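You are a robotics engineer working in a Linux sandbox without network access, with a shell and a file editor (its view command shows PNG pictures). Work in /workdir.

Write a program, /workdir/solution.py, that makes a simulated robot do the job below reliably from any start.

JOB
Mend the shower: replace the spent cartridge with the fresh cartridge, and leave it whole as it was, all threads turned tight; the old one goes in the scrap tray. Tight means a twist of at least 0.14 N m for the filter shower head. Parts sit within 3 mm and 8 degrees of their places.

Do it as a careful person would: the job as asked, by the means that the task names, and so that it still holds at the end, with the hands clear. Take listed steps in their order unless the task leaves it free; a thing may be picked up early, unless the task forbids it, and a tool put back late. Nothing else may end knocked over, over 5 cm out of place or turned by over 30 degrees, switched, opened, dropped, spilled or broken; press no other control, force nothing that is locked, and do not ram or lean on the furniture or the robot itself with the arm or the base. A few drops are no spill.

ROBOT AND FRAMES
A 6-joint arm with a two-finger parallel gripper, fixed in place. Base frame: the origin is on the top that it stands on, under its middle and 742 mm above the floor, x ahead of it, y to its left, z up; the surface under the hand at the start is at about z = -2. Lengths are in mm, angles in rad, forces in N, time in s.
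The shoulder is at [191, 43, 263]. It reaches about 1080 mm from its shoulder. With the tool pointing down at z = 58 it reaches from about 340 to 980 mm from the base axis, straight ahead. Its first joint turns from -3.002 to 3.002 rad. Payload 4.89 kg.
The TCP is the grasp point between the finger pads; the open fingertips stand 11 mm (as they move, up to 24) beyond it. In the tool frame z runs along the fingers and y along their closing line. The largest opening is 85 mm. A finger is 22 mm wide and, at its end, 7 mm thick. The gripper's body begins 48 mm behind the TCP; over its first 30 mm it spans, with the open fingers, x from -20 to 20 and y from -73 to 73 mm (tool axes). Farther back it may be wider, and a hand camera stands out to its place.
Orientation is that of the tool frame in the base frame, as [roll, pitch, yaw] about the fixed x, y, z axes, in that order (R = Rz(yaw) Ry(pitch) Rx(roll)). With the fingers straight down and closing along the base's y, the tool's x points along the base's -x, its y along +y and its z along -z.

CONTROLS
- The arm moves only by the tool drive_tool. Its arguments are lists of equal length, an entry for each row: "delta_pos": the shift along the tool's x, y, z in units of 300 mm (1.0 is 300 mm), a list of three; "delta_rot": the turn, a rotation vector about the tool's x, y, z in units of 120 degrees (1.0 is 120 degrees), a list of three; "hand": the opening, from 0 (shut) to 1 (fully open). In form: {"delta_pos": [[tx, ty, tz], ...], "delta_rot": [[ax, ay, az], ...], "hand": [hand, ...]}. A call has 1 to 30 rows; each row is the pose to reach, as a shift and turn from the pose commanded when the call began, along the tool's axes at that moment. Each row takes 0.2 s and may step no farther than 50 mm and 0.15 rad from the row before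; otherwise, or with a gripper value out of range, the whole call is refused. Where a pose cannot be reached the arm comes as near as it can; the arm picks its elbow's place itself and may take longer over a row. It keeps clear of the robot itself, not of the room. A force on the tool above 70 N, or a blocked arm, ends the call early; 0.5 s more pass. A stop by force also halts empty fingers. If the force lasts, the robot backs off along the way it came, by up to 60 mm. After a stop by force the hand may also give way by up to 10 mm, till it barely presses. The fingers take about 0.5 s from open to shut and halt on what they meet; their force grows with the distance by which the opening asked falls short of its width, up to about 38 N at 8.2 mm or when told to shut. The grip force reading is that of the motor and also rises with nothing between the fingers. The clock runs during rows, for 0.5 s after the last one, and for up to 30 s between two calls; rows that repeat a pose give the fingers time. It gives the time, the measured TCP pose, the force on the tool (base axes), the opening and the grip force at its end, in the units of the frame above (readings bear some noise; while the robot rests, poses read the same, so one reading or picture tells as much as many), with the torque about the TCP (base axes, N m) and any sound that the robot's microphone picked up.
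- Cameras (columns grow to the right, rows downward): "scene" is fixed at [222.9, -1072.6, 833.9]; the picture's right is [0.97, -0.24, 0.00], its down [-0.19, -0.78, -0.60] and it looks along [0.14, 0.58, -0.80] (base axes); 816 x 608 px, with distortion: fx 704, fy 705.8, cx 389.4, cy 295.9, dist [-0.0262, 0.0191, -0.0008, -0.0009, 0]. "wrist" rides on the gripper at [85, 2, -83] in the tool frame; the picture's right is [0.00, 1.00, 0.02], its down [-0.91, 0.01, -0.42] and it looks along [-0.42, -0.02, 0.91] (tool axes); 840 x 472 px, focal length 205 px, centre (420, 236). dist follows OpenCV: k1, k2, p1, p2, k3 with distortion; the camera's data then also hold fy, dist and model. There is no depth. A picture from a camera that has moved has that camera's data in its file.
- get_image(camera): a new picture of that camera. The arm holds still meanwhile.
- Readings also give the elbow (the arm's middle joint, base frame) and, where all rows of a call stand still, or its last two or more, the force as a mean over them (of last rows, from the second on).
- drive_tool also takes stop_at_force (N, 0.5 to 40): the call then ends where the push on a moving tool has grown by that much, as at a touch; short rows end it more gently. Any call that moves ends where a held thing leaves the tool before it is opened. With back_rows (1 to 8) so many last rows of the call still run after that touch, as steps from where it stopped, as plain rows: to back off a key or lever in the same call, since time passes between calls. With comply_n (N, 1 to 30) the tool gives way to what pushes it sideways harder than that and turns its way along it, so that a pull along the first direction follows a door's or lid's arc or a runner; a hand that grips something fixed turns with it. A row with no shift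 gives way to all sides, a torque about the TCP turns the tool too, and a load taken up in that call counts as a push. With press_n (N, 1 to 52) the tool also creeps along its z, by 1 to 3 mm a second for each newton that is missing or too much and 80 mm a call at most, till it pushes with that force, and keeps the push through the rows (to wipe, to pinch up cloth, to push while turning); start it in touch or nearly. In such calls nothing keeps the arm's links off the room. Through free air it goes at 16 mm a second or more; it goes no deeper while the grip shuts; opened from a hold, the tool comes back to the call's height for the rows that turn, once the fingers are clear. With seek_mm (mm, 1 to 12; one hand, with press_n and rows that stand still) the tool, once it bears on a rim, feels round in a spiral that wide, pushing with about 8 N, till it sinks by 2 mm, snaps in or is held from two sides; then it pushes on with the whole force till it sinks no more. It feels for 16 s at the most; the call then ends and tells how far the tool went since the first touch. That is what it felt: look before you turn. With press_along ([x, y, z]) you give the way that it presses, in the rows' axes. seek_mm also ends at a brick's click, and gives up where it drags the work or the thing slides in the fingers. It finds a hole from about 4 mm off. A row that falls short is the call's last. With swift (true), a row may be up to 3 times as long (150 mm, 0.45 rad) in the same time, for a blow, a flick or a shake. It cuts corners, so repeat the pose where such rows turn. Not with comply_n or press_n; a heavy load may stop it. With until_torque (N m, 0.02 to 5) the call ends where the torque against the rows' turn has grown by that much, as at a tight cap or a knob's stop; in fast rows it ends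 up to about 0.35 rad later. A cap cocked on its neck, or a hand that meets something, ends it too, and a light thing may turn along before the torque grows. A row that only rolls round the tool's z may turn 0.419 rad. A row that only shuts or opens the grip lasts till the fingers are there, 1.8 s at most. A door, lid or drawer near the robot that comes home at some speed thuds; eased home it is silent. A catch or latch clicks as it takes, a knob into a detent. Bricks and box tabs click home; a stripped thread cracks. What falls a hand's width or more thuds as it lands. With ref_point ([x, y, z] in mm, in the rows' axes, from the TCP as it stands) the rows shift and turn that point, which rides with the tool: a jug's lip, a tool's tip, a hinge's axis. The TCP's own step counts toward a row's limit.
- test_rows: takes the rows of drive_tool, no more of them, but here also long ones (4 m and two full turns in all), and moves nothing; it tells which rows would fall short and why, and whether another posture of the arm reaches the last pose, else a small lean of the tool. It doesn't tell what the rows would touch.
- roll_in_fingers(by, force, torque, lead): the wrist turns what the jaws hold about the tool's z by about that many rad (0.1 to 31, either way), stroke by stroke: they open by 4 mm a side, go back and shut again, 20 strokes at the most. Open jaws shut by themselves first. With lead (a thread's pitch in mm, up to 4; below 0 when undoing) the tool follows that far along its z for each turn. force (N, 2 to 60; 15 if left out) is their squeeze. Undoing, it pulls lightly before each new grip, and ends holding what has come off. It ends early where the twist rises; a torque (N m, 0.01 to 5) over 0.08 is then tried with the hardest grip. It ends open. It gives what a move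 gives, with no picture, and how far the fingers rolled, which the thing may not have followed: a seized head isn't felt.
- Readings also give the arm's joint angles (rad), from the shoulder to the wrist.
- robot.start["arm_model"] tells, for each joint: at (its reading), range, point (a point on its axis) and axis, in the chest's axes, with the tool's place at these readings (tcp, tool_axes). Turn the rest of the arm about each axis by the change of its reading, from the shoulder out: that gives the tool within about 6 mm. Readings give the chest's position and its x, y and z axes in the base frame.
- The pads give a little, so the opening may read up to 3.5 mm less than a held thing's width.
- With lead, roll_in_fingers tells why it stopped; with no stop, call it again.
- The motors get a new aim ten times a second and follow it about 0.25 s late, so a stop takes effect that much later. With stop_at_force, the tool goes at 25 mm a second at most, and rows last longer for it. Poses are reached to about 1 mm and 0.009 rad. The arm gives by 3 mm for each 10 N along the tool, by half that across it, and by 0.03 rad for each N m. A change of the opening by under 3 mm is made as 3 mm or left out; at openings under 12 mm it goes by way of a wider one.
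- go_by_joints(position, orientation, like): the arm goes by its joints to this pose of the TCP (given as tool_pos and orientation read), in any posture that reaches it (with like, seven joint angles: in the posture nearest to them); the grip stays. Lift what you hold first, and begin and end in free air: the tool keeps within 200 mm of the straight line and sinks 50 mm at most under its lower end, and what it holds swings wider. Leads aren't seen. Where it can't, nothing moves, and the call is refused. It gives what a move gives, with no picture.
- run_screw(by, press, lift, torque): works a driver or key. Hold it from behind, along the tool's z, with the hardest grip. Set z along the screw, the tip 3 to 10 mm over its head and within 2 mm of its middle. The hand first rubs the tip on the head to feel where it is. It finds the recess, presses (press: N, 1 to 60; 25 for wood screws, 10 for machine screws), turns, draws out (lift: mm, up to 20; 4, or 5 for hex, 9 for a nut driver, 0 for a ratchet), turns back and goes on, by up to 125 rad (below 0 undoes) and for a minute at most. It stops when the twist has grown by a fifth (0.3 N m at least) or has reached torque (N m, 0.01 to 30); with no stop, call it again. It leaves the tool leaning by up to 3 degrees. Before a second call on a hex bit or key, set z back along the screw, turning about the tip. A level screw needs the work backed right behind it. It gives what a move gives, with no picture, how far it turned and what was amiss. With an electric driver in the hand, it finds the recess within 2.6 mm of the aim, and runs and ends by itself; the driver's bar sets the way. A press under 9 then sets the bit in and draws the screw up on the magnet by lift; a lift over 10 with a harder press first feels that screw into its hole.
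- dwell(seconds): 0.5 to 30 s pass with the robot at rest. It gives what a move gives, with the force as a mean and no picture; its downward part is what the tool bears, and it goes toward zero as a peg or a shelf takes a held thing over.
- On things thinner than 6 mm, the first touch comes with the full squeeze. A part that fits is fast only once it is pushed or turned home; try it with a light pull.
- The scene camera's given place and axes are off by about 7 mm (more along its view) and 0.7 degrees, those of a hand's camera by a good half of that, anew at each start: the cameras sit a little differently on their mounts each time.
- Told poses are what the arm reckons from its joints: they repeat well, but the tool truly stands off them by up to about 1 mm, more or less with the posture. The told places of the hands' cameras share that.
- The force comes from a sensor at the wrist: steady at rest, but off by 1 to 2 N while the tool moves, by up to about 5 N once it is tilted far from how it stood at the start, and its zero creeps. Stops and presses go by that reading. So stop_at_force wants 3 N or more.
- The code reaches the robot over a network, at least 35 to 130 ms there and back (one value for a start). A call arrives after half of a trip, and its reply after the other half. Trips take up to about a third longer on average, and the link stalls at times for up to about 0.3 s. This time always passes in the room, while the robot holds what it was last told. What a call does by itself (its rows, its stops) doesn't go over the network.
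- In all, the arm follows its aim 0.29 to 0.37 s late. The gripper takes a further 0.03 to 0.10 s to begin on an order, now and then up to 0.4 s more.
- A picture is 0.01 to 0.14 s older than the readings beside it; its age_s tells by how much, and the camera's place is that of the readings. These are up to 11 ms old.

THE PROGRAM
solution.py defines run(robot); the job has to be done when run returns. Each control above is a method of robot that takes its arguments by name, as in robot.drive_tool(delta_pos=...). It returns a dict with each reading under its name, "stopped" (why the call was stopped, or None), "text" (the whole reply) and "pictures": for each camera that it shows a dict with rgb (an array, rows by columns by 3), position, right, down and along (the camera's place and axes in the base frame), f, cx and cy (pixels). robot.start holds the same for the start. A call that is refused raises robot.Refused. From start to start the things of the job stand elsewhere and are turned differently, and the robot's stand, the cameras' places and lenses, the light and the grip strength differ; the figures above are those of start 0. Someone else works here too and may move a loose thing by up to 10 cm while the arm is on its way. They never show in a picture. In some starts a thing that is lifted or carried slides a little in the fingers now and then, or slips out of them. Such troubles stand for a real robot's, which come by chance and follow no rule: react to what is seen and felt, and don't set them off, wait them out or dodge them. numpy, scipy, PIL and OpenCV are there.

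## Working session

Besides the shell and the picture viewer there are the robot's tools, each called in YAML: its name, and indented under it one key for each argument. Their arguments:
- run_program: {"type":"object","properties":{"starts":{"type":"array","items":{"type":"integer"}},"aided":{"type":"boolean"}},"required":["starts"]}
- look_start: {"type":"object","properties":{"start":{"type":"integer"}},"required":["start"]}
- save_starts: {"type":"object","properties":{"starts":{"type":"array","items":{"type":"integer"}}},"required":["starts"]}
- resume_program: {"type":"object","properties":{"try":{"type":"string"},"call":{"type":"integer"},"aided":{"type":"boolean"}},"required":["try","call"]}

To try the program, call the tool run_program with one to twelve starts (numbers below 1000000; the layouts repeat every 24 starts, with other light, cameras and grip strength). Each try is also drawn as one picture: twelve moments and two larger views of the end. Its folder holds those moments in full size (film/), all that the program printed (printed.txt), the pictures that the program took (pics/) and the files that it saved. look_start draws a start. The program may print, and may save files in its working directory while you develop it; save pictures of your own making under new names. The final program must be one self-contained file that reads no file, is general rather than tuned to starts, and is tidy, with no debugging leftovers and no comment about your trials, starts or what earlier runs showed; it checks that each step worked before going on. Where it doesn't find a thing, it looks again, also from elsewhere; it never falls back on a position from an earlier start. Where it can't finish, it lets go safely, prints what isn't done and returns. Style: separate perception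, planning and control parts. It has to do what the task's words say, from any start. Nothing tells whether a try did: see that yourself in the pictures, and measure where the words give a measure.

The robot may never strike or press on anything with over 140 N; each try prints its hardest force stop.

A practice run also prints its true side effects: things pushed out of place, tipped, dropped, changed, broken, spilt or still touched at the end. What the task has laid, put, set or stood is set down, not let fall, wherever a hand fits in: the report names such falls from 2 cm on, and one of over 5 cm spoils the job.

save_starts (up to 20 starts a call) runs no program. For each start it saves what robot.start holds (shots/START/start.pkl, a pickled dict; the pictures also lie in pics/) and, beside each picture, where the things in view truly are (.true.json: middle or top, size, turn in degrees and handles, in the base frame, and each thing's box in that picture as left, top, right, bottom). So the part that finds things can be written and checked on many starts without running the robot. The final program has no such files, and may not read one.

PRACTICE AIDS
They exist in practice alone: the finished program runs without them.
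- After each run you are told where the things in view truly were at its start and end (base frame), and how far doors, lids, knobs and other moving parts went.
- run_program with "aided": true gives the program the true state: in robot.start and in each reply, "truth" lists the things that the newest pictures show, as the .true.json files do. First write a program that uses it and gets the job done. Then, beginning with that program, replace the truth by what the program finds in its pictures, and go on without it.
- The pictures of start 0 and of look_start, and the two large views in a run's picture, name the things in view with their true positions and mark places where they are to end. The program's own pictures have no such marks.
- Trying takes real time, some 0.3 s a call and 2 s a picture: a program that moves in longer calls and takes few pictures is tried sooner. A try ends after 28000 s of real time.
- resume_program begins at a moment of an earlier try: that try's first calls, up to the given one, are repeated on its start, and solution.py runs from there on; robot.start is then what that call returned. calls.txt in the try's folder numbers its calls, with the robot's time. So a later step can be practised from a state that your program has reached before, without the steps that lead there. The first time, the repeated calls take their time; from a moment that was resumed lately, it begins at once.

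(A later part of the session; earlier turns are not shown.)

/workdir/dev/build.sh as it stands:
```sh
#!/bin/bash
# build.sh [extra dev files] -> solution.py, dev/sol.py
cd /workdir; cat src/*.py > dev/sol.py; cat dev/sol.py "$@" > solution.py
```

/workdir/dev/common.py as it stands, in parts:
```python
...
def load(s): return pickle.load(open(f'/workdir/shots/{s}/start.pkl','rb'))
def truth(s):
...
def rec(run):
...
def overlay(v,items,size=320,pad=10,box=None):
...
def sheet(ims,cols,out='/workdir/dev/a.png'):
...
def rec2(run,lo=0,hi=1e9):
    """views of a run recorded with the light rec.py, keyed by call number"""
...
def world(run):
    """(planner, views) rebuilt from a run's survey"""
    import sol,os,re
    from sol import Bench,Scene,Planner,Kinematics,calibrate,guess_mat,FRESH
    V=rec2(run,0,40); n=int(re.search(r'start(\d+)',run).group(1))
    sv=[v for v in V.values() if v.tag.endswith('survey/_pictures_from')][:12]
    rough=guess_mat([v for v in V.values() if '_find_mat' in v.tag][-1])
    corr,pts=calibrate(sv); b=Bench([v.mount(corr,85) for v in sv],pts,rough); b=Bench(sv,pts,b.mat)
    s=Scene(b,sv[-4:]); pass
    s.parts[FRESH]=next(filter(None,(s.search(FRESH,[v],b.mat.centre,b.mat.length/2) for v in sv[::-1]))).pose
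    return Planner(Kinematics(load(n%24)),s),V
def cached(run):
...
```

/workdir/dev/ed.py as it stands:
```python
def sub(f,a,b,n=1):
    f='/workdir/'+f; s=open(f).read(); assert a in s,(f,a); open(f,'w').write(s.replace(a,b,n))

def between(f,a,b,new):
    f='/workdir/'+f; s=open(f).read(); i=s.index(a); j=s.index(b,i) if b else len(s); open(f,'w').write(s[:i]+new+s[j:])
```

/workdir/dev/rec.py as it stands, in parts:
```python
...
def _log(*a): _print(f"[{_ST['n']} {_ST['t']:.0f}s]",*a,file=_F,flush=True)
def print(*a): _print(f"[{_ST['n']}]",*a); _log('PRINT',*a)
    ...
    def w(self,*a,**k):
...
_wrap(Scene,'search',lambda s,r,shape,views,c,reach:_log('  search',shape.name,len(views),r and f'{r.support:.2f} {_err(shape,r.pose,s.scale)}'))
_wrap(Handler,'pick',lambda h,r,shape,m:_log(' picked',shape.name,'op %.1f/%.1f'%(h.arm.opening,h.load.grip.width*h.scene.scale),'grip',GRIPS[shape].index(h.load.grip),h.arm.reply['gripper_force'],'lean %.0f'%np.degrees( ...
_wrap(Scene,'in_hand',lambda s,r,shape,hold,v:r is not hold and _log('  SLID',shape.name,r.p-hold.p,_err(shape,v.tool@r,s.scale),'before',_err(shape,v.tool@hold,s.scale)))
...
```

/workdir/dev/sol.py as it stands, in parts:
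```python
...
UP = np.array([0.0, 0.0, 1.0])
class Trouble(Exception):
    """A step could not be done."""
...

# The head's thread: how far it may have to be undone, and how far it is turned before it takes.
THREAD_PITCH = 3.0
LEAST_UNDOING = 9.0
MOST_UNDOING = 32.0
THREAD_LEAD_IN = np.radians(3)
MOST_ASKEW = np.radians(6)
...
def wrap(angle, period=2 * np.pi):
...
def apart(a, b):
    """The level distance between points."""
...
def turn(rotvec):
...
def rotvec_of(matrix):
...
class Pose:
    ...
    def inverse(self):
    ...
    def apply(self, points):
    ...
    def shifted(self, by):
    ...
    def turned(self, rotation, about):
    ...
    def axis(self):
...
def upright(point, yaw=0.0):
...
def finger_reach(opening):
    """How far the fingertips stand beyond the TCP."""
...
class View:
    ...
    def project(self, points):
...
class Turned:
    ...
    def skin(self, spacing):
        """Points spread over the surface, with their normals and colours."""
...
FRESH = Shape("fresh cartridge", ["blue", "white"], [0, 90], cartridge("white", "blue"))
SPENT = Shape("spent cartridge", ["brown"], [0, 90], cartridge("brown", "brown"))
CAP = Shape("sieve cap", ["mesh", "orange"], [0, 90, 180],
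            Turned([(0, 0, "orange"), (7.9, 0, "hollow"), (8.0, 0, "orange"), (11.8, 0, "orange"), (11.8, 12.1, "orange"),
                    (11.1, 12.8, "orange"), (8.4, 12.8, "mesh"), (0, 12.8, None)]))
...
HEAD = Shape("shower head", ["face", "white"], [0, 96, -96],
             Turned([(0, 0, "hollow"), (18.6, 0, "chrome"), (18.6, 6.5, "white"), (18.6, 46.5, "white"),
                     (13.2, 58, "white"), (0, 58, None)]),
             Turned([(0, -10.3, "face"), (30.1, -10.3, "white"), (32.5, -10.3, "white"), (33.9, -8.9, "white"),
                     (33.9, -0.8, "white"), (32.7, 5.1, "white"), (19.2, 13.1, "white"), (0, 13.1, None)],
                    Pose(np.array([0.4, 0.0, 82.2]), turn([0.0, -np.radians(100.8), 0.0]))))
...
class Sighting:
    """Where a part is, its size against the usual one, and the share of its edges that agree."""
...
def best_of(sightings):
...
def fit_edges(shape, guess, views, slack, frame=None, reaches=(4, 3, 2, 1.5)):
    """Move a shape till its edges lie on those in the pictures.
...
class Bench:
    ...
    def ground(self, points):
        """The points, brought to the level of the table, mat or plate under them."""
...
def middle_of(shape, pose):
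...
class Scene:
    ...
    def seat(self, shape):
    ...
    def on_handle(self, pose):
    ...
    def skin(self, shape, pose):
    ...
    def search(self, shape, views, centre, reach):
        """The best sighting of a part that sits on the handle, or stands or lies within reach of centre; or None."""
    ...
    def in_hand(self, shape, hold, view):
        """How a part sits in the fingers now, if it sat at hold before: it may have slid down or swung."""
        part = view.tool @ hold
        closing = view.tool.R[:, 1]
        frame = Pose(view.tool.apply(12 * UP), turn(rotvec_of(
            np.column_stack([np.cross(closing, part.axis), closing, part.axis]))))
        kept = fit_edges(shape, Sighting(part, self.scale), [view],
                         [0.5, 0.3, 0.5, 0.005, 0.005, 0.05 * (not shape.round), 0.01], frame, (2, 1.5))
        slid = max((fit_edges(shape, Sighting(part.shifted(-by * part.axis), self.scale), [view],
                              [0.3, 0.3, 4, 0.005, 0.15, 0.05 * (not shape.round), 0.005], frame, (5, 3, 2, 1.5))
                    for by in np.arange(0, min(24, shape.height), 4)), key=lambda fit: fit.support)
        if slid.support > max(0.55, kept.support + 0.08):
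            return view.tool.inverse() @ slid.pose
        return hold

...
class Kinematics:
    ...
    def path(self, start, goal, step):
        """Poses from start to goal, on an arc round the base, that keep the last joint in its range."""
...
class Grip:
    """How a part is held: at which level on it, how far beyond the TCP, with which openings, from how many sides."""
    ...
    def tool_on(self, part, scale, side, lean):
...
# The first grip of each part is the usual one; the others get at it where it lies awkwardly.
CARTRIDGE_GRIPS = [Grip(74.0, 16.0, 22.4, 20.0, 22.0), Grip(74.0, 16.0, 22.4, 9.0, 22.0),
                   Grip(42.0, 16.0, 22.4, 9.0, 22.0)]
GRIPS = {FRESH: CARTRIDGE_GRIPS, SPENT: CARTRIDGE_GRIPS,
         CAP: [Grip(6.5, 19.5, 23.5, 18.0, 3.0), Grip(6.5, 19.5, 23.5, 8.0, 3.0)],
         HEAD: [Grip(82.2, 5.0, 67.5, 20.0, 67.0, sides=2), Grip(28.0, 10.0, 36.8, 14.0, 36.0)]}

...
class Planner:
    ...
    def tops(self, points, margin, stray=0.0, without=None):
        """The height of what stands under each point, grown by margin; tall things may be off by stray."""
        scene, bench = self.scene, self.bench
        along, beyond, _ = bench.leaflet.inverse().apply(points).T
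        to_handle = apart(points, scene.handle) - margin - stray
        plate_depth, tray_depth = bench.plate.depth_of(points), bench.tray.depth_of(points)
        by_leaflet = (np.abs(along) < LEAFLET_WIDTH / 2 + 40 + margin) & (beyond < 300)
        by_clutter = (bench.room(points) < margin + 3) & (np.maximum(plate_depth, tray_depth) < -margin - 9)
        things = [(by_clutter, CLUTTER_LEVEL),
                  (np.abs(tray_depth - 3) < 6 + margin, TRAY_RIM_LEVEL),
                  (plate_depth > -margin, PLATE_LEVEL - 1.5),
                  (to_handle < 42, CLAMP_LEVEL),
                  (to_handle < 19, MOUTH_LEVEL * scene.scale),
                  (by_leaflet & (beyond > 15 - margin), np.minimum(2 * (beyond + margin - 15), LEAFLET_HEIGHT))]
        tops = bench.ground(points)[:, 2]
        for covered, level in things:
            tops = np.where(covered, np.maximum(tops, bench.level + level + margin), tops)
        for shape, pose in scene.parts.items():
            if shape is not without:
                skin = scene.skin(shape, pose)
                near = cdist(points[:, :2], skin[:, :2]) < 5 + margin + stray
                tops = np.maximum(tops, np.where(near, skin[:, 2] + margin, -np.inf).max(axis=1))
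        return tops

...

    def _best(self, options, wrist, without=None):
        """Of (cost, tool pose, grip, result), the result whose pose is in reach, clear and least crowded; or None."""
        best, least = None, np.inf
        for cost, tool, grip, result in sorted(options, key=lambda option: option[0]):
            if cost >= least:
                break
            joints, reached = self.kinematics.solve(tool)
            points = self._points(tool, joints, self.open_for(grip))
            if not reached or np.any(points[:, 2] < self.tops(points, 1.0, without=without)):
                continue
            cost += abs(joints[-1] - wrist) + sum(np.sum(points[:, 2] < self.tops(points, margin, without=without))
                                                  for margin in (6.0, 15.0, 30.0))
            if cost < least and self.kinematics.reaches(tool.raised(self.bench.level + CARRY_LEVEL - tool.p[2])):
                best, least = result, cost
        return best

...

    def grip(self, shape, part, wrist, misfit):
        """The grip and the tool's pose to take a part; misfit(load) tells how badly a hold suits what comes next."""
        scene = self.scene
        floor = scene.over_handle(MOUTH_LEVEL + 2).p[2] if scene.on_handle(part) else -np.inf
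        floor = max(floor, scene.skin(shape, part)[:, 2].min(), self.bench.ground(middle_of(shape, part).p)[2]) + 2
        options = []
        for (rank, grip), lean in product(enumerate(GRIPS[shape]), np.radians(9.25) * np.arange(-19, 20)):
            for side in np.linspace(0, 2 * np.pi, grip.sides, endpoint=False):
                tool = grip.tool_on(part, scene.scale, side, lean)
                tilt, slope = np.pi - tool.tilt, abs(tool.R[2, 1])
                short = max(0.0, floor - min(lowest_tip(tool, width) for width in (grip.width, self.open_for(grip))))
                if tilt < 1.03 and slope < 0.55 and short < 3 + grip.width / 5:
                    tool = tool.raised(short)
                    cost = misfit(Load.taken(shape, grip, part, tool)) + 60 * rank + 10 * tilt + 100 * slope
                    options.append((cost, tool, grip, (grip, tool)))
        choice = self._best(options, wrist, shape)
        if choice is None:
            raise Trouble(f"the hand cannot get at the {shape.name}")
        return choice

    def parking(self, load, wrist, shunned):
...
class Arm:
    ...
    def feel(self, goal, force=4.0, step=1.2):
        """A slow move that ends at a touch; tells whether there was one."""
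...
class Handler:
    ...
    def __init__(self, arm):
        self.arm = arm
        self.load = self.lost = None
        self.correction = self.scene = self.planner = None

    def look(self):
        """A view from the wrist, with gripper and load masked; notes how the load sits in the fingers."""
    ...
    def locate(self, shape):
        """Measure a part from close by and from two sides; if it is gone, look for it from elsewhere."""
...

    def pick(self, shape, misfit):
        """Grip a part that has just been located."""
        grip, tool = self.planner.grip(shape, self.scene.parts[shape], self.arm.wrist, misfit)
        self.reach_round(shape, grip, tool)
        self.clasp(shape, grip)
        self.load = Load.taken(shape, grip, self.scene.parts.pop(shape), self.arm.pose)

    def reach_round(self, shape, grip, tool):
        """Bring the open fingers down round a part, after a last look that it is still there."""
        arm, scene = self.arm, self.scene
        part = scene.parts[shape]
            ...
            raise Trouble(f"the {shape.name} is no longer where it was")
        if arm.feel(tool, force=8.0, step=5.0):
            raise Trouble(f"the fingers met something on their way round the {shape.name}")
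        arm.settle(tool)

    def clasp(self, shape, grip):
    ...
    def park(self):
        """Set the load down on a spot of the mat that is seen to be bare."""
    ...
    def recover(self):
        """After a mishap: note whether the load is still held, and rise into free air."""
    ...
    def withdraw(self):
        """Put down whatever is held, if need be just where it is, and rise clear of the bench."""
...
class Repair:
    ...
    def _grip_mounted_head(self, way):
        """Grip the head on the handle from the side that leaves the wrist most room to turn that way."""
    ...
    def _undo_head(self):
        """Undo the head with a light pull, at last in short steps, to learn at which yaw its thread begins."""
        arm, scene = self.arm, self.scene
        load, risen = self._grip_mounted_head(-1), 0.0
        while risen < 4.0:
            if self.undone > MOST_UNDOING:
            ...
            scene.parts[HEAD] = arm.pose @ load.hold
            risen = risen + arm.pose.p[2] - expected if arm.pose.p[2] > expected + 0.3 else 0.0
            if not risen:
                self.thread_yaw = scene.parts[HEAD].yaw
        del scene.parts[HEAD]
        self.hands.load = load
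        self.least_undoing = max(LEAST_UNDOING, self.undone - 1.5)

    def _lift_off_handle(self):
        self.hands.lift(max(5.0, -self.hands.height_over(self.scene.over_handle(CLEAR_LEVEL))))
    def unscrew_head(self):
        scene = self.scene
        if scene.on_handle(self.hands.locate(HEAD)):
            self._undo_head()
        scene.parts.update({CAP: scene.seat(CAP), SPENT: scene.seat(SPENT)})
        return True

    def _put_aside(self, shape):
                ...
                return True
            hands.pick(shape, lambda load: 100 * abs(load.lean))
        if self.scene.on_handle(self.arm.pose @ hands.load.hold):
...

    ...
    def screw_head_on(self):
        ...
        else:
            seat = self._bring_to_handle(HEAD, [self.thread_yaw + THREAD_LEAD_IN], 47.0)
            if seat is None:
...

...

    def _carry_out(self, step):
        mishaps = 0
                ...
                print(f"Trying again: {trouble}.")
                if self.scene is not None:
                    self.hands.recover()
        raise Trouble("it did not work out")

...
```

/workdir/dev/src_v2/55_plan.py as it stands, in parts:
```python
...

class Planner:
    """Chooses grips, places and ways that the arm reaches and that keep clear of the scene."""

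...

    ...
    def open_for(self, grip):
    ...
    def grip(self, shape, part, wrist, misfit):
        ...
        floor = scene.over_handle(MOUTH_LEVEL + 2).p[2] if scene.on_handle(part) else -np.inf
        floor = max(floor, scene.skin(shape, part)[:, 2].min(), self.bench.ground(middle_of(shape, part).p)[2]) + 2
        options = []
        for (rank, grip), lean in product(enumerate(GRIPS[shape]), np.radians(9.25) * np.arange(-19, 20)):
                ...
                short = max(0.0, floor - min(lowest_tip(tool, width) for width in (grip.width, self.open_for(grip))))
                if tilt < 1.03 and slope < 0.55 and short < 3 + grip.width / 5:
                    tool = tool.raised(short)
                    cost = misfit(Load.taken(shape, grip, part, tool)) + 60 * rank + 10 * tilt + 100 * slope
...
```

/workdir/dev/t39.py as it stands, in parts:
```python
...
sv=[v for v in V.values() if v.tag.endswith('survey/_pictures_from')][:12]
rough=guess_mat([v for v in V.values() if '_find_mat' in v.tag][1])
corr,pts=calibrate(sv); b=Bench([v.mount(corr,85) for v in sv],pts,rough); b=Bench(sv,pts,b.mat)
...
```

```bash
cd /workdir && for s in 40 50 38; do grep -h "DONE unscrew" runs/029_start$s/trace.txt | awk '{for(i=NF-16;i<=NF;i++)printf "%s ",$i; print ""}'; sed -n '/DONE refit_cap/,/ASKEW/p' runs/029_start$s/trace.txt | cut -c1-150; done; grep -h "DONE screw" runs/029_start47/trace.txt | grep -oE "(\S+ ){14}[0-9.]+:[-0-9.]+ 3\.[12]" | cut -c1-150
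```

```text
1.9 1.9 2.0 2.1 2.2 2.2 4.1 3.6 5.3 6.5 7.5 9.0 thread yaw 53 undone 15.4 
[342 752s] DONE refit_cap
[346 760s]   find shower head 2 [ 211.9 -395.6   22.6] moved [ 0.1  0.4 -0.1] tilt 93 sup 1.27 err [ 1.1 -1.1  1. ] tilt 93/93 dyaw 149.3
[351 770s]  picked shower head op 69.6/69.9 grip 0 30.3 lean -93 [-85.   -0.    1.1] err [ 1.  -1.2  1. ] tilt 93/93 dyaw 149.3
[354 776s]   SLID shower head [ 0.5 -0.   6.1] err [ 0.1 -0.7 -0.6] tilt 86/90 dyaw -12.8 before err [ 0.5 -0.2  1.2] tilt 90/90 dyaw 87.4
[356 782s]   lower shower head -3.7 [-0.3  0.6 -3.7] [-0.5, -0.4, 0.0] err [ 0.6 -0.6 -1.7] tilt 90/93 dyaw -81.4
[362 793s]   find shower head 2 [ 253.1 -361.7   22.7] moved [-0.3  0.7  1.8] tilt 93 sup 1.27 err [ 0.7 -0.5  1.8] tilt 93/93 dyaw 130.7
[368 806s]  picked shower head op 70.0/69.9 grip 0 30.5 lean 46 [58.4  0.  66.2] err [-0.6 -1.2  1.8] tilt 93/93 dyaw 130.7
[376 824s]   lower shower head -1.1 [-0.  -0.2 -1.1] [0.1, -0.3, 0.9] err [-1.3 -1.4  0.9] tilt 0/0 dyaw 1.7
[382 835s]   find shower head 2 [ 211.7 -405.2    0.6] moved [ 1.   0.1 -1.1] tilt 0 sup 1.02 err [-0.3 -1.2  0.9] tilt 0/0 dyaw 0.3
[388 849s]  picked shower head op 70.0/69.9 grip 0 31.3 lean -0 [-0.4  0.  90.5] err [-0.6 -0.8 -0.1] tilt 0/0 dyaw 0.3
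[396 866s]   lower shower head -0.6 [ 0.4 -0.1 -0.6] [0.2, 0.4, 1.1] err [-0.  -0.9  0.5] tilt 0/0 dyaw -0.0
[399 876s] STOP stopped in row 2: it sank and bears again, or is held from two sides; the commanded pose is now the measured one [258.0, -548.3, 201.6
[399 876s]    extra {'the tool went since the first touch': [-1.1, 0.5, -2.2]}
[457 972s]   find shower head 2 [ 258.6 -548.8  103.7] moved [ 1.  -0.6  0. ] tilt 0 sup 1.17 err [ 0.7 -0.9  0. ] tilt 0/0 dyaw -0.1
[457 972s] ASKEW -4.6
97.3 97.4 97.4 97.5 97.6 97.6 97.5 97.6 97.6 97.7 97.7 99.0 thread yaw -117 undone 11.8 
[229 464s] DONE refit_cap
[233 472s]   find shower head 2 [ 848.   211.  -103.1] moved [-0.   0.3 -0.2] tilt 0 sup 1.12 err [ 0.   2.  -0.1] tilt 0/0 dyaw 0.5
[238 483s]  picked shower head op 69.4/69.6 grip 0 29.0 lean -0 [ 0.2  0.  90.5] err [-0.2  0.7 -0.1] tilt 0/0 dyaw 0.5
[243 492s]   lower shower head 33.3 [ 0.4 -0.1 33.3] [0.0, -0.6, 1.5] err [1.6 1.  0.7] tilt 0/3 dyaw 1.1
[246 504s] STOP stopped in row 2: it sank and bears again, or is held from two sides; the commanded pose is now the measured one [936.2, 82.2, 100.0] 
[246 504s]    extra {'the tool went since the first touch': [0.8, 1.3, -32.8]}
[249 514s] STOP stopped in row 2: it sank and bears again, or is held from two sides; the commanded pose is now the measured one [935.4, 81.3, 97.1] [
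[249 514s]    extra {'the tool went since the first touch': [-0.9, -0.9, -2.8]}
[256 529s]   lower shower head -1.1 [ 0.3  0.1 -1.1] [-0.3, -0.2, 0.8] err [-0.2  0.8 -0.3] tilt 0/0 dyaw 0.3
[267 554s] PRINT Trying again: the head's thread did not take.
[272 563s]   find shower head 2 [ 847.8  195.2 -103.1] moved [ 0.4  0.5 -0.9] tilt 0 sup 1.06 err [-0.2  1.2 -0.2] tilt 0/0 dyaw -0.7
[277 572s]  picked shower head op 69.4/69.6 grip 0 29.0 lean 0 [ 0.3  0.  90.3] err [-0.2  1.1 -0.2] tilt 0/0 dyaw 0.3
[283 583s]   lower shower head 33.3 [ 0.9 -0.1 33.3] [0.2, -0.3, 0.8] err [1.5 0.6 0.6] tilt 0/3 dyaw -3.6
[286 595s] STOP stopped in row 2: it sank and bears again, or is held from two sides; the commanded pose is now the measured one [936.2, 81.8, 100.4] 
[286 595s]    extra {'the tool went since the first touch': [1.1, -0.4, -32.4]}
[289 608s] STOP stopped in row 2: it sank and bears again, or is held from two sides; the commanded pose is now the measured one [935.0, 80.9, 96.9] [
[289 608s]    extra {'the tool went since the first touch': [-1.3, -1.1, -3.1]}
[369 739s]   find shower head 2 [935.2  82.3  -0.6] moved [ 0.2 -0.  -0.2] tilt 0 sup 1.21 err [ 0.3  1.2 -0.6] tilt 0/0 dyaw 0.4
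[369 739s] ASKEW 5.2
98.1 98.2 98.4 98.5 98.5 98.6 98.7 98.7 98.8 99.7 2.0 3.6 thread yaw 79 undone 18.4 
[277 523s] DONE refit_cap
[281 530s]   find shower head 2 [ 401.1 -479.5   -1.4] moved [ 0.  -0.1 -0.3] tilt 0 sup 1.18 err [-0.9 -0.5 -0.4] tilt 0/0 dyaw 0.1
[287 542s]  picked shower head op 68.8/68.4 grip 0 32.0 lean -0 [-0.2  0.  88.3] err [-0.7  0.4 -0.4] tilt 0/0 dyaw 0.1
[293 556s]   lower shower head 0.1 [ 0.2 -0.3  0.1] [0.1, -0.5, 1.7] err [ 0.5 -0.6 -1. ] tilt 0/3 dyaw -0.3
[296 569s] STOP stopped in row 2: it sank and bears again, or is held from two sides; the commanded pose is now the measured one [309.8, -371.3, 197.3
[296 569s]    extra {'the tool went since the first touch': [0.3, 0.0, -0.8]}
[369 688s]   find shower head 2 [ 309.6 -371.5  100. ] moved [0.4 0.1 1. ] tilt 1 sup 1.14 err [-0.8  0.5 -0. ] tilt 1/0 dyaw -0.3
[369 688s] ASKEW -18.8
11.7 11.7 11.8 11.9 11.9 12.0 12.1 12.1 12.2 12.3 13.3 14.5 15.7 5.6:0.03 0.1:0.03 3.2
-3.1:-0.04 -1.6:-0.04 10.5 10.6 10.6 10.7 10.8 10.8 10.9 10.9 11.4 12.9 13.3 5.6:0.02 0.1:0.04 3.1
-3.1:-0.04 -3.1:-0.06 -1.7:-0.05 10.7 10.8 10.9 11.0 11.0 11.1 11.2 11.1 12.4 14.2 5.6:0.02 0.2:0.02 3.1
```

```bash
cd /workdir && grep -h "survey scale\|sieve cap\|fresh" runs/029_start50/trace.txt | cut -c1-170 | tail -12; grep "survey scale" runs/029_start50/trace.txt; sed -n 243,250p runs/029_start50/calls.txt
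```

```text
[167 342s]  picked fresh cartridge op 23.0/23.1 grip 0 28.9 lean 0 [ 0.6  0.  92.1] err [ 0.7  1.6 -0.8] tilt 0/0
[169 347s] PRINT Trying again: injected drop in insert_fresh_cartridge.
[181 373s]   search fresh cartridge 4 1.31 err [-0.4  1.8 -0.1] tilt 0/0
[185 384s]   find fresh cartridge 2 [ 947.5  -62.5 -102.9] moved [-0.1 -0.3  0. ] tilt 0 sup 1.37 err [-0.5  1.5 -0.1] tilt 0/0
[191 394s]  picked fresh cartridge op 23.0/23.1 grip 0 29.6 lean 0 [-0.1  0.  92.4] err [ 0.5  1.7 -0.1] tilt 0/0
[197 405s]   lower fresh cartridge None [  0.1  -0.1 -10. ] [0.0, 0.0, 0.0] err [ 0.1  1.7 -0. ] tilt 0/1
[206 423s]   find fresh cartridge 2 [935.1  81.2 -54.5] moved [ 0.2 -0.5 -0.3] tilt 0 sup 1.31 err [ 0.1  1.2 -0.7] tilt 0/0
[206 423s] DONE insert_fresh_cartridge
[210 430s]   find sieve cap 2 [ 879.1  -44.8 -103.2] moved [ 0.2  0.1 -0.4] tilt 0 sup 1.37 err [0.1 1.2 0.4] tilt 0/0
[216 441s]  picked sieve cap op 24.6/24.2 grip 0 19.2 lean 0 [ 0.3  0.  26.6] err [0.3 1.  0.4] tilt 0/0
[222 452s]   lower sieve cap -0.5 [ 0.1  0.2 -0.5] [-0.2, 0.0, 1.2] err [0.2 1.4 0.4] tilt 0/0
[229 464s]   find sieve cap 2 [935.1  81.3  28.5] moved [-0.   0.1 -0.8] tilt 0 sup 1.42 err [0.1 1.3 0.1] tilt 0/0
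[30 60s] survey scale 1.031 handle [ 935.    81.6 -102.2] corr [0.7 3.6 4.5] err [0.  1.6 0.8] [146.0, 107.0, 112.0] plate yaw 75.0 0.2 head err [ 0.   1.6 -1. ] tilt 0/0 dyaw 0.0
243 493.6 s drive_tool
244 496.2 s drive_tool
245 503.6 s drive_tool
246 505.5 s drive_tool
247 508.1 s drive_tool
248 513.5 s drive_tool
249 515.4 s drive_tool
250 516.7 s drive_tool
```

```bash
cd /workdir && cat > dev/t50.py <<'E'
from common import *
from sol import *
V=rec2('029_start50',234,243); V.update(rec2('029_start50',274,283))
for n,v in V.items(): print(n,v.tag[-40:],v.tool.p,round(np.degrees(np.pi-v.tool.tilt),2),v.file[-14:],{k[:8]:(t['centre'],t['tilt']) for k,t in v.truth.items() if 'head' in k or 'cap' in k})
E
python dev/t50.py; ls runs/029_start50/pics | grep -c wrist.png;  ls runs/029_start50/pics | grep -E "^1[0-9][0-9]_" | head -0; cat src/50_kin.py | sed -n 1,106p
```

```text
235 pick/reach_round/look [848.2 211.7  50.3] 0.09 /273_wrist.png {'sieve ca': ([935.0, 80.0, 35.0], 0), 'filter s': ([848.0, 209.0, -43.0], 0)}
240 ring_to_handle/carry_over/look_from/look [934.9  81.8 155.5] 0.52 /279_wrist.png {'sieve ca': ([935.0, 80.0, 35.0], 0), 'filter s': ([935.0, 81.0, 125.0], 0)}
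274 pick/reach_round/look [847.7 195.5  50.9] 0.15 /316_wrist.png {'sieve ca': ([935.0, 80.0, 35.0], 0), 'filter s': ([848.0, 194.0, -43.0], 0)}
279 ring_to_handle/carry_over/look_from/look [934.9  81.6 152.9] 0.24 /321_wrist.png {'filter s': ([933.0, 81.0, 122.0], 4)}
73
# ======================================================================================
# Planning
# ======================================================================================

class Kinematics:
    """The arm's model, to tell ahead which poses it reaches and how it stands there."""

    def __init__(self, start):
        model = start["arm_model"]
        chest = Pose(np.array(start["chest position"], float), np.array(start["chest axes"], float).T)
        self.used = [i for i, axis in enumerate(model["axis"]) if np.linalg.norm(axis) > 0.5]
        self.zero = np.array(model["at"])[self.used]
        self.limits = np.array(model["range"])[self.used] + [JOINT_MARGIN, -JOINT_MARGIN]
        self.limits[[0, 2], 0] = POLE_ANGLE, LEAST_BEND
        self.points = chest.apply(np.array(model["point"])[self.used])
        self.axes = unit(np.array(model["axis"])[self.used] @ chest.R.T)
        self.tool = chest @ Pose(np.array(model["tcp"], float), turn(rotvec_of(np.array(model["tool_axes"]).T)))
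        self.base = at_height(self.points[0], 0.0)

    def _forward(self, joints):
        """The tool's pose, and a point and the direction of each joint's axis."""
        motion, lines = upright(np.zeros(3)), []
        for point, axis, rotation in zip(self.points, self.axes, turn(self.axes * (joints - self.zero)[:, None])):
            lines.append((motion.apply(point), motion.R @ axis))
            motion = motion @ Pose(point - rotation @ point, rotation)
        return (motion @ self.tool, *np.array(lines).transpose(1, 0, 2))

    def solve(self, pose):
        """Joint angles that come nearest to a pose in the starting posture, and whether they will do."""
        joints = self.zero.copy()
        joints[0] += wrap(yaw_of(pose.p - self.base) - yaw_of(self.tool.p - self.base))
        joints[-1] += wrap(self._forward(joints)[0].yaw - pose.yaw)
        for _ in range(20):
            now, points, axes = self._forward(joints)
            error = np.r_[pose.p - now.p, 300 * rotvec_of(pose.R @ now.R.T)]
            arrived = np.abs(error).max() < 0.2
            if arrived:
                break
            jacobian = np.hstack([np.cross(axes, now.p - points), 300 * axes]).T
            step = np.linalg.solve(jacobian.T @ jacobian + 25 * np.eye(6), jacobian.T @ error)
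            joints = joints + step * min(1.0, 0.4 / np.abs(step).max())
            joints[:-1] = np.clip(joints, *self.limits.T)[:-1]
        joints[-1] = wrap(joints[-1])
        return joints, arrived and self.limits[-1, 0] < joints[-1] < self.limits[-1, 1]

    def reaches(self, *poses):
        return all(self.solve(pose)[1] for pose in poses)

    def underside(self, joints):
        """Points under and beside the forearm and the wrist."""
        chain = self._forward(joints)[1][2:]
        spine = np.vstack([np.linspace(a, b, 7) for a, b in zip(chain, chain[1:])])
        around = np.array([[0, 0, -60], [55, 0, -35], [-55, 0, -35], [0, 55, -35], [0, -55, -35]])
        return (spine[:, None] + around).reshape(-1, 3)

    def outward(self, point):
        return unit(at_height(point - self.base, 0.0))

    def within_reach(self, pose):
        """The pose, drawn toward the middle of the arm's range as far as it takes to reach it."""
        easy = self.base + EASY_REACH * heading(np.clip(yaw_of(pose.p - self.base), -1.0, 1.0))
        for share in np.linspace(0, 1, 41):
            nearer = pose.shifted(share * at_height(easy - pose.p, 0.0))
            if self.reaches(nearer):
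                return nearer
        raise Trouble("a place is out of the arm's reach")

    def easy_yaw(self, point):
        """The tool's yaw at which the last joint is in the middle of its range."""
        yaw = yaw_of(-self.outward(point))
        return yaw + self.solve(self.within_reach(Pose(np.asarray(point, float), pointing_down(yaw))))[0][-1]

    def path(self, start, goal, step):
        """Poses from start to goal, on an arc round the base, that keep the last joint in its range."""
        swing = turn_onto(start.axis, goal.axis)
        roll = rotvec_of((swing @ start.R).T @ goal.R)[2]
        change = self.solve(goal)[0] - self.solve(start)[0]
        roll += 2 * np.pi * np.round((change[-1] - change[0] - roll) / (2 * np.pi))
        bearing = yaw_of(start.p - self.base)
        sweep = wrap(yaw_of(goal.p - self.base) - bearing)
        first, last = (np.array([apart(pose.p, self.base), pose.p[2]]) for pose in (start, goal))
        length = np.hypot(np.linalg.norm(last - first), sweep * max(first[0], last[0]))
        count = int(max(length / step, np.hypot(np.linalg.norm(rotvec_of(swing)), roll) / 0.14)) + 1
        poses = []
        for share in np.arange(1, count + 1) / count:
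            radius, z = first + share * (last - first)
            poses.append(Pose(self.base + radius * heading(bearing + share * sweep) + z * UP,
                              turn(share * rotvec_of(swing)) @ start.R @ turn(share * roll * UP)))
        return poses

    def survey_poses(self, mat):
        """Poses high over the mat that differ enough in roll, place and lean to calibrate the camera."""
        middle = mat.centre + SURVEY_LEVEL * UP
        yaw = self.easy_yaw(middle)
        poses = self.poses_round(middle)
        for along in (heading(mat.yaw), -heading(mat.yaw)):
            poses.append(Pose(middle + 170 * along, pointing_down(yaw)))
            poses.append(Pose(middle + 60 * along, turn_onto(UP, unit(UP + 0.45 * along)) @ pointing_down(yaw)))
        return [self.within_reach(pose) for pose in poses]

    def poses_round(self, point):
        """Poses at a point with the camera on four sides of it."""
        yaw = self.easy_yaw(point)
        return [self.within_reach(Pose(point, pointing_down(yaw + roll))) for roll in (2.4, 0.8, -2.4, -0.8)]
```

```bash
cd /workdir && cat > dev/tin.py <<'E'
from common import *
from sol import *
import re,os
f='/workdir/dev/cache/inhand.pkl'
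if not os.path.exists(f):
    D=[]
    for d in sorted(glob.glob('/workdir/runs/02[1-49]_start*')):
        if not os.path.exists(d+'/rec.pkl'): continue
        m=re.search(r'survey scale (\S+)',open(d+'/trace.txt').read())
        if not m: continue
        for r in pickle.load(open(d+'/rec.pkl','rb')):
            if 'carry_over' in r['tag'] and 60<r['opening']<75:
                v=rec2(d.split('/')[-1],r['n'],r['n'])[r['n']]; t=v.truth.get('filter shower head')
                if t and t['tilt']<20 and np.pi-v.tool.tilt<0.03: D.append((d.split('/')[-1],r['n'],float(m.group(1))))
    pickle.dump(D,open(f,'wb'))
D=pickle.load(open(f,'rb')); ims=[]; out=[]
for run,n,s in D:
    v=rec2(run,n,n)[n]; t=v.truth['filter shower head']
    yaw=min((v.tool.yaw+k for k in (0,np.pi)),key=lambda y:abs(wrap(y+np.pi/2-np.radians(t['yaw']))))
    face=abs(wrap(yaw-v.tool.yaw))<1
    hold=GRIPS[HEAD][0].tool_on(upright(np.zeros(3)),s,0 if face else np.pi,0).inverse()
    part=v.tool@hold; closing=v.tool.R[:,1]
    frame=Pose(v.tool.apply(12*UP),turn(rotvec_of(np.column_stack([np.cross(closing,part.axis),closing,part.axis]))))
    kept=fit_edges(HEAD,Sighting(part,s),[v],[0.5,0.3,0.5,0.005,0.005,0.05,0.01],frame,(2,1.5))
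    sl=max((fit_edges(HEAD,Sighting(part.turned(turn(a*closing),frame.p).shifted(-by*part.axis),s),[v],[0.3,0.3,4,0.005,0.15,0.05,0.005],frame,(5,3,2,1.5)) for by in (0,4) for a in (-.12,-.06,0,.06,.12)),key=lambda f:f.support)
    h=v.tool.inverse()@sl.pose; sw=np.degrees(np.arctan2(-h.axis[0],-h.axis[2]))
    out.append((face,t['tilt'],sw,kept.support,sl.support))
    if t['tilt']>1 or abs(sw)>1.3: print(run,n,'face' if face else 'back',t['tilt'],'swing %.1f kept %.2f slid %.2f'%(sw,kept.support,sl.support),h.p-hold.p); ims.append(overlay(v,[(HEAD,kept),(HEAD,sl)],size=250))
out=np.array(out)
for fc in (0,1):
    o=out[(out[:,0]==fc)&(out[:,1]<=1)]; print(fc,len(o),'swing',np.percentile(o[:,2],[0,10,50,90,100]),'kept',np.percentile(o[:,3],[0,50,100]),'gain',np.percentile(o[:,4]-o[:,3],[0,50,100]))
sheet(ims[-4:],4)
E
python dev/tin.py
```

```text
023_start45 156 face 5 swing 5.1 kept 0.31 slid 0.74 [6.72 0.9  2.77]
029_start25 131 back 4 swing -4.1 kept 0.31 slid 0.78 [-5.54 -0.17  1.65]
029_start46 121 back 2 swing -1.1 kept 0.79 slid 0.91 [-1.46  0.11  2.49]
029_start48 119 face 5 swing 5.3 kept 0.40 slid 0.80 [ 7.02 -1.47  1.02]
029_start50 279 face 4 swing 4.1 kept 0.39 slid 0.71 [ 5.53 -0.23  2.62]
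0 37 swing [-0.84 -0.59 -0.29  0.07  1.04] kept [0.42 0.85 0.91] gain [-0.02  0.03  0.37]
1 27 swing [-0.69 -0.6  -0.09  0.3   0.48] kept [0.51 0.69 0.84] gain [-0.01  0.08  0.31]
```

View /workdir/dev/a.png

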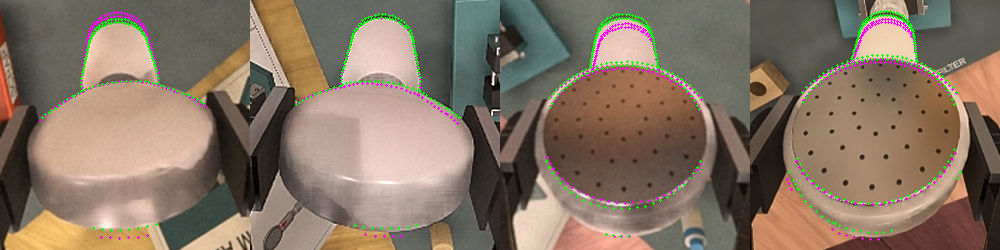

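```bash
cd /workdir && cat > /tmp/e1.py <<'E'
import sys; sys.path.insert(0,'dev')
from ed import *
sub('src/40_scene.py','''        slid = max((fit_edges(shape, Sighting(part.shifted(-by * part.axis), self.scale), [view],
                              [0.3, 0.3, 4, 0.005, 0.15, 0.05 * (not shape.round), 0.005], frame, (5, 3, 2, 1.5))
                    for by in np.arange(0, min(24, shape.height), 4)), key=lambda fit: fit.support)
''','''        slips = product(np.arange(0, min(24, shape.height), 4), [0.0] if shape is CAP else np.arange(-2, 3) * 0.07)
        guesses = [part.shifted(-by * part.axis).turned(turn(swing * closing), frame.p) for by, swing in slips]
        slack = [0.3, 0.3, 4, 0.005, 0.15, 0.05 * (not shape.round), 0.005]
        slid = best_of(fit_edges(shape, Sighting(guess, self.scale), [view], slack, frame, (5, 3, 2, 1.5))
                       for guess in guesses)
''')
J='src/90_job.py'
sub(J,'''"""Undo the head with a light pull, at last in short steps, to learn at which yaw its thread begins."""''','''"""Undo the head with a light pull, at last in short steps; returns the yaw at which it came free."""''')
sub(J,'''        load, risen = self._grip_mounted_head(-1), 0.0
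        while risen < 4.0:''','''        load, risen, yaw = self._grip_mounted_head(-1), 0.0, scene.parts[HEAD].yaw
        while risen < 2.5:''')
sub(J,'''            risen = risen + arm.pose.p[2] - expected if arm.pose.p[2] > expected + 0.3 else 0.0
            if not risen:
                self.thread_yaw = scene.parts[HEAD].yaw
''','''            risen = max(0.0, risen + arm.pose.p[2] - expected - 0.55)
            if not risen:
                yaw = scene.parts[HEAD].yaw
''')
sub(J,'''        self.least_undoing = max(LEAST_UNDOING, self.undone - 1.5)
''','''        self.least_undoing = max(LEAST_UNDOING, self.undone - 1.5)
        return yaw
''')
sub(J,'''        if scene.on_handle(self.hands.locate(HEAD)):
            self._undo_head()
''','''        if scene.on_handle(self.hands.locate(HEAD)):
            self.thread_yaw = self._undo_head() + THREAD_LEAD_IN
''')
sub(J,'[self.thread_yaw + THREAD_LEAD_IN], 47.0','[self.thread_yaw], 47.0')
sub('src/05_const.py','THREAD_LEAD_IN = np.radians(3)','THREAD_LEAD_IN = np.radians(19)')
sub('src/05_const.py',"how far it may have to be undone, and how far it is turned before it takes.","how far it may have to be undone, and how far past its start it comes free.")
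E
python /tmp/e1.py && dev/build.sh
cat > dev/tga.py <<'E'
from common import *
from sol import *
import re
ims=[]
for run,sh in (('029_start25',SPENT),('029_start36',FRESH),('029_start39',SPENT),('029_start46',HEAD)):
    t=open(f'/workdir/runs/{run}/trace.txt').read()
    n=int(re.findall(r'\[(\d+) \d+s\] PRINT Stopped',t)[0]); print(*re.findall(r'.*find .*',t)[-1:])
    V=[v for v in rec2(run,n-22,n).values() if 'locate/' in v.tag][-2:]
    key={'spent cartridge':'spent','fresh cartridge':'fresh','shower head':'head'}[sh.name]
    for v in V:
        c=[x for w in V for k,x in w.truth.items() if key in k and 'goal' not in k][0]['centre']; p=v.project(np.array(c))
        ims.append(overlay(v,[],size=250,box=[p-70,p+70]))
sheet(ims[::2]+ims[1::2],4)
E
python dev/tga.py
```

```text
[259 510s]   find spent cartridge 2 [ 316.4 -542.9   11.4] moved [-0.2 -0.3 -0.5] tilt 92 sup 1.25 err [-0.5 -0.7 -0.9] tilt 92/90
[277 482s]   find fresh cartridge 2 [ 368.8 -337.7   18.8] moved [ 0.2  0.1 -0. ] tilt 75 sup 1.21 err [ 0.7 -0.2 -1. ] tilt 75/77
[357 880s]   find spent cartridge 2 [ 578.8 -567.6   17.8] moved [-0.3 -0.1 -0.1] tilt 97 sup 1.09 err [ 0.9 -0.5  6.7] tilt 97/90
[310 572s]   find shower head 2 [ 403.8 -456.    18.9] moved [0.1 0.2 0.4] tilt 79 sup 1.37 err [ 0.6  0.1 -0.3] tilt 79/79 dyaw -64.7
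```

View /workdir/dev/a.png

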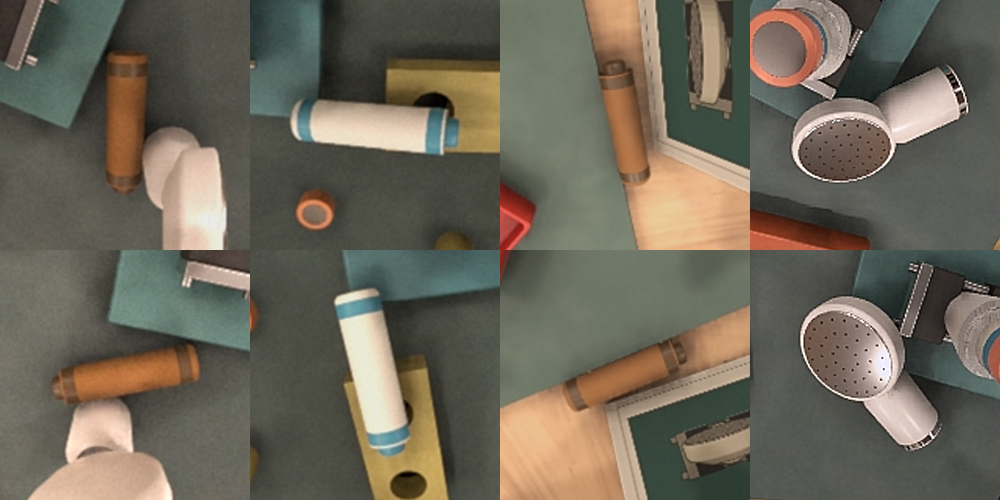

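```bash
cd /workdir && cp -r src dev/src_v3 && cat > /tmp/e1.py <<'E'
import sys; sys.path.insert(0,'dev')
from ed import *
P='src/55_plan.py'; H='src/75_hands.py'; J='src/90_job.py'
sub(P,'''CARTRIDGE_GRIPS = [Grip(74.0, 16.0, 22.4, 20.0, 22.0), Grip(74.0, 16.0, 22.4, 9.0, 22.0),
                   Grip(42.0, 16.0, 22.4, 9.0, 22.0)]''','''CARTRIDGE_GRIPS = [Grip(level, 16.0, 22.4, spare, 22.0) for level, spare in ((74, 20), (74, 9), (42, 9), (12, 9))]''')
sub(P,'''HEAD: [Grip(82.2, 5.0, 67.5, 20.0, 67.0, sides=2), Grip(28.0, 10.0, 36.8, 14.0, 36.0)]}''','''HEAD: [Grip(82.2, 5.0, 67.5, 20.0, 67.0, sides=2), Grip(28.0, 10.0, 36.8, 14.0, 36.0),
                Grip(12.0, 12.0, 36.8, 10.0, 36.0)]}''')
sub(P,'< 5 + margin + stray\n','< 5 + max(margin, 0.0) + stray\n')
sub(P,'''    def _best(self, options, wrist, without=None):''','''    def _best(self, options, wrist, without=None, clearance=1.0):''')
sub(P,'self.tops(points, 1.0, without=without)','self.tops(points, clearance, without=without)')
sub(P,'''    def grip(self, shape, part, wrist, misfit):
        """The grip and the tool's pose to take a part; misfit(load) tells how badly a hold suits what comes next."""
        scene = self.scene
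''','''    def grip(self, shape, wrist, misfit, failed):
        """The grip and the tool's pose to take a part, unlike the poses that failed; or None.

        misfit(load) tells how badly a hold suits what comes next. Where the margins round the low
        things leave no room, a tight way is taken and left to the sense of touch.
        """
        scene, part = self.scene, self.scene.parts[shape]
''')
sub(P,'''                    options.append((cost, tool, grip, (grip, tool)))
        choice = self._best(options, wrist, shape)
        if choice is None:
            raise Trouble(f"the hand cannot get at the {shape.name}")
        return choice
''','''                    cost += 300 * sum(apart(tool.p, pose.p) < 10 and abs(tool.R[:, 1] @ pose.R[:, 1]) > 0.98
                                      for pose in failed)
                    options.append((cost, tool, grip, (grip, tool)))
        return self._best(options, wrist, shape) or self._best(options, wrist, shape, clearance=-6.0)

    def in_the_way(self, shape):
        """The loose part that stands nearest to this one, if it may keep the hand off; or None."""
        scene = self.scene
        gaps = {other: cdist(scene.skin(other, pose)[:, :2], scene.skin(shape, scene.parts[shape])[:, :2]).min()
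                for other, pose in scene.parts.items()
                if other not in (shape, SPENT) and not scene.on_handle(pose)}
        return min((other for other in gaps if gaps[other] < 0.7 * other.height + 5), key=gaps.get, default=None)
''')
sub(H,'''        self.correction = self.scene = self.planner = None
''','''        self.correction = self.scene = self.planner = None
        self.failed_grips = []
''')
sub(H,'''        """Grip a part that has just been located."""
        grip, tool = self.planner.grip(shape, self.scene.parts[shape], self.arm.wrist, misfit)
''','''        """Grip a part that has just been located. If another keeps the hand off, that one is moved away."""
        choice = self.planner.grip(shape, self.arm.wrist, misfit, self.failed_grips)
        if choice is None:
            other = self.planner.in_the_way(shape)
            if other is not None and may_clear:
                self.locate(other)
                self.pick(other, may_clear=False)
                self.park()
            raise Trouble(f"the hand could not get at the {shape.name}")
        grip, tool = choice
''')
sub(H,'def pick(self, shape, misfit):','def pick(self, shape, misfit=lambda load: 100 * abs(load.lean), may_clear=True):')
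sub(H,'''        if arm.feel(tool, force=8.0, step=5.0):
''','''        if arm.feel(tool, force=8.0, step=5.0):
            if part.tilt > 0.01:
                self.failed_grips.append(tool)
''')
sub(J,'hands.pick(shape, lambda load: 100 * abs(load.lean))','hands.pick(shape)')
between(J,'    def _carry_out(self, step):','        try:\n            if self.scene is not None:\n                self.hands.withdraw()','''    def _carry_out(self, step, shape):
        hands, mishaps = self.hands, 0
        for _ in range(16):
            try:
                if hands.load is not None and hands.load.shape is not shape:
                    hands.park()
                if step():
                    return
            except Trouble as trouble:
                mishaps += 1
                if mishaps > 6:
                    raise
                print(f"Trying again: {trouble}.")
                if self.scene is not None:
                    hands.recover()
        raise Trouble("it did not work out")

    def run(self):
        steps = [(self.survey, None), (self.unscrew_head, HEAD), (self.put_head_aside, HEAD), (self.put_cap_aside, CAP),
                 (self.scrap_spent_cartridge, SPENT), (self.insert_fresh_cartridge, FRESH), (self.refit_cap, CAP),
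                 (self.screw_head_on, HEAD)]
        for done, (step, shape) in enumerate(steps):
            try:
                self._carry_out(step, shape)
            except Trouble as trouble:
                undone = ", ".join(step.__name__.replace("_", " ") for step, _ in steps[done:])
                print(f"Stopped because {trouble}. Not done: {undone}.")
                break
        else:
            print("The shower is mended.")
''')
sub('dev/rec.py','lambda h,r,shape,m:_log(\' picked\'','lambda h,r,shape,*m,**k:_log(\' picked\'')
sub('dev/common.py','next(filter(None,(s.search(FRESH,[v],b.mat.centre,b.mat.length/2) for v in sv[::-1]))).pose','s.search(FRESH,sv[:4]+sv[-4:],b.mat.centre,b.mat.length/2).pose')
sub('dev/common.py',"if '_find_mat' in v.tag][-1])","if '_find_mat' in v.tag][1])")
E
python /tmp/e1.py && dev/build.sh && cat > dev/tgb.py <<'E'
from common import *
from sol import *
import re,os
for run,sh in (('029_start25',SPENT),('029_start36',FRESH),('029_start39',SPENT),('029_start46',HEAD)):
    t=open(f'/workdir/runs/{run}/trace.txt').read(); P=cached(run); s=P.scene
    n=int(re.findall(r'\[(\d+) \d+s\] PRINT Stopped',t)[0])
    VV=rec2(run,n-45,n); V=[v for v in VV.values() if 'locate/' in v.tag][-4:-2]; T={}
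    for v in VV.values(): T.update(v.truth)
    for o,key in ((HEAD,'filter shower head'),(CAP,'sieve cap')):
        if o is not sh and key in T: k=T[key]; s.parts[o]=upright([*k['centre'][:2],k['foot_top_z'][0]],np.radians(k['yaw']-90))
    if sh is HEAD: s.parts[FRESH]=s.seat(FRESH)
    c=np.array([x for k,x in T.items() if sh.name in k and 'goal' not in k][0]['centre'])
    s.parts[sh]=s.search(sh,V,c,60).pose; failed=[]; print(run,getattr(P.in_the_way(sh),'name',None))
    for i in range(3):
        ch=P.grip(sh,0,lambda l:200*abs(l.lean),failed)
        if not ch: print('  none'); break
        g,tool=ch; failed.append(tool); print('  ',g.level,g.spare,tool.p,'tilt %.0f slope %.2f'%(180-np.degrees(tool.tilt),tool.R[2,1]))
E
python dev/tgb.py; grep -n "PRINT\|STOP\|find shower" runs/029_start46/trace.txt | cut -c1-160 | tail -14
```

```text
029_start25 shower head
  none
029_start36 None
   42 9 [ 357.13 -289.64   42.09] tilt 39 slope -0.21
   12 9 [ 362.02 -315.79   35.58] tilt 47 slope -0.05
   12 9 [ 360.15 -316.22   39.93] tilt 49 slope -0.29
029_start39 None
  none
029_start46 None
   12.0 10.0 [ 392.4  -473.07   37.98] tilt 48 slope -0.45
   12.0 10.0 [ 396.6  -467.33   32.53] tilt 13 slope -0.21
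   12.0 10.0 [ 401.32 -466.74   38.07] tilt 30 slope 0.45
7:[132 218s]   find shower head 2 [ 419.  -540.     0.1] moved [-0.2  1.3 -1.6] tilt 0 sup 1.17 err [ 0.   0.  -1.5] tilt 0/0 dyaw 0.7
23:[192 333s] PRINT Trying again: injected drop in insert_fresh_cartridge.
35:[257 454s]   find shower head 2 [ 419.1 -539.7   -0.3] moved [ 0.1  0.2 -0.4] tilt 0 sup 1.20 err [ 0.1  0.3 -1.9] tilt 0/0 dyaw 0.7
37:[264 468s] PRINT Trying again: injected drop in screw_head_on.
39:[280 518s]   find shower head 2 [ 406.2 -458.5   18.2] moved [-0.2  0.1 -0.7] tilt 78 sup 1.39 err [ 1.1  0.7 -0.9] tilt 78/79 dyaw -64.7
40:[285 528s] PRINT Trying again: the fingers met something on their way round the shower head.
41:[294 546s]   find shower head 2 [ 403.8 -456.4   17.3] moved [-2.4  2.1 -1. ] tilt 78 sup 1.39 err [ 0.7 -0.2 -0.8] tilt 78/79 dyaw -62.6
42:[294 546s] PRINT Trying again: the hand cannot get at the shower head.
43:[299 554s]   find shower head 2 [ 403.7 -455.9   18.5] moved [-0.1  0.5  1.2] tilt 79 sup 1.39 err [ 0.5  0.2 -0.3] tilt 79/79 dyaw -63.9
44:[299 554s] PRINT Trying again: the hand cannot get at the shower head.
45:[304 563s]   find shower head 2 [ 403.7 -456.2   18.6] moved [-0.  -0.2  0.1] tilt 79 sup 1.38 err [ 0.5 -0.1 -0.6] tilt 79/79 dyaw -64.4
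46:[304 563s] PRINT Trying again: the hand cannot get at the shower head.
47:[310 572s]   find shower head 2 [ 403.8 -456.    18.9] moved [0.1 0.2 0.4] tilt 79 sup 1.37 err [ 0.6  0.1 -0.3] tilt 79/79 dyaw -64.7
48:[310 572s] PRINT Stopped because the hand cannot get at the shower head. Not done: screw head on.
```

```bash
cd /workdir && cat > /tmp/e1.py <<'E'
import sys; sys.path.insert(0,'dev')
from ed import *
P='src/55_plan.py'
sub(P,'''class Planner:
''','''def fouls_hand(points, opening):
    """Whether any of these points in the tool frame lies in the way of the fingers or the gripper's body."""
    x, y, z = np.abs(points[:, 0]), np.abs(points[:, 1]), points[:, 2]
    fingers = (x < 13) & (y > opening / 2 + 1) & (z < finger_reach(opening))
    return np.any(fingers | (z < np.where(x < 24, -44, -64)))


class Planner:
''')
sub(P,'''        floor = max(floor, scene.skin(shape, part)[:, 2].min(), self.bench.ground(middle_of(shape, part).p)[2]) + 2
''','''        floor = max(floor, skin[:, 2].min(), self.bench.ground(middle_of(shape, part).p)[2]) + 2
''')
sub(P,'''        scene, part = self.scene, self.scene.parts[shape]
''','''        scene, part = self.scene, self.scene.parts[shape]
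        skin = scene.skin(shape, part)
''')
sub(P,'''                if tilt < 1.03 and slope < 0.55 and short < 3 + grip.width / 5:
''','''                if (tilt < 1.03 and slope < 0.55 and short < 3 + grip.width / 5
                        and not fouls_hand(tool.inverse().apply(skin), self.open_for(grip))):
''')
E
python /tmp/e1.py && dev/build.sh && python dev/tgb.py && dev/build.sh dev/rec.py
```

```text
029_start25 shower head
  none
029_start36 None
   42 9 [ 357.13 -289.64   42.09] tilt 39 slope -0.21
   12 9 [ 362.43 -317.65   36.86] tilt 38 slope -0.05
   12 9 [ 360.02 -318.21   41.02] tilt 40 slope -0.29
029_start39 None
  none
029_start46 None
   12.0 10.0 [ 393.91 -472.43   38.53] tilt 41 slope -0.45
   12.0 10.0 [ 396.6  -467.33   32.53] tilt 13 slope -0.21
   12.0 10.0 [ 398.32 -461.08   31.92] tilt 23 slope -0.05
```

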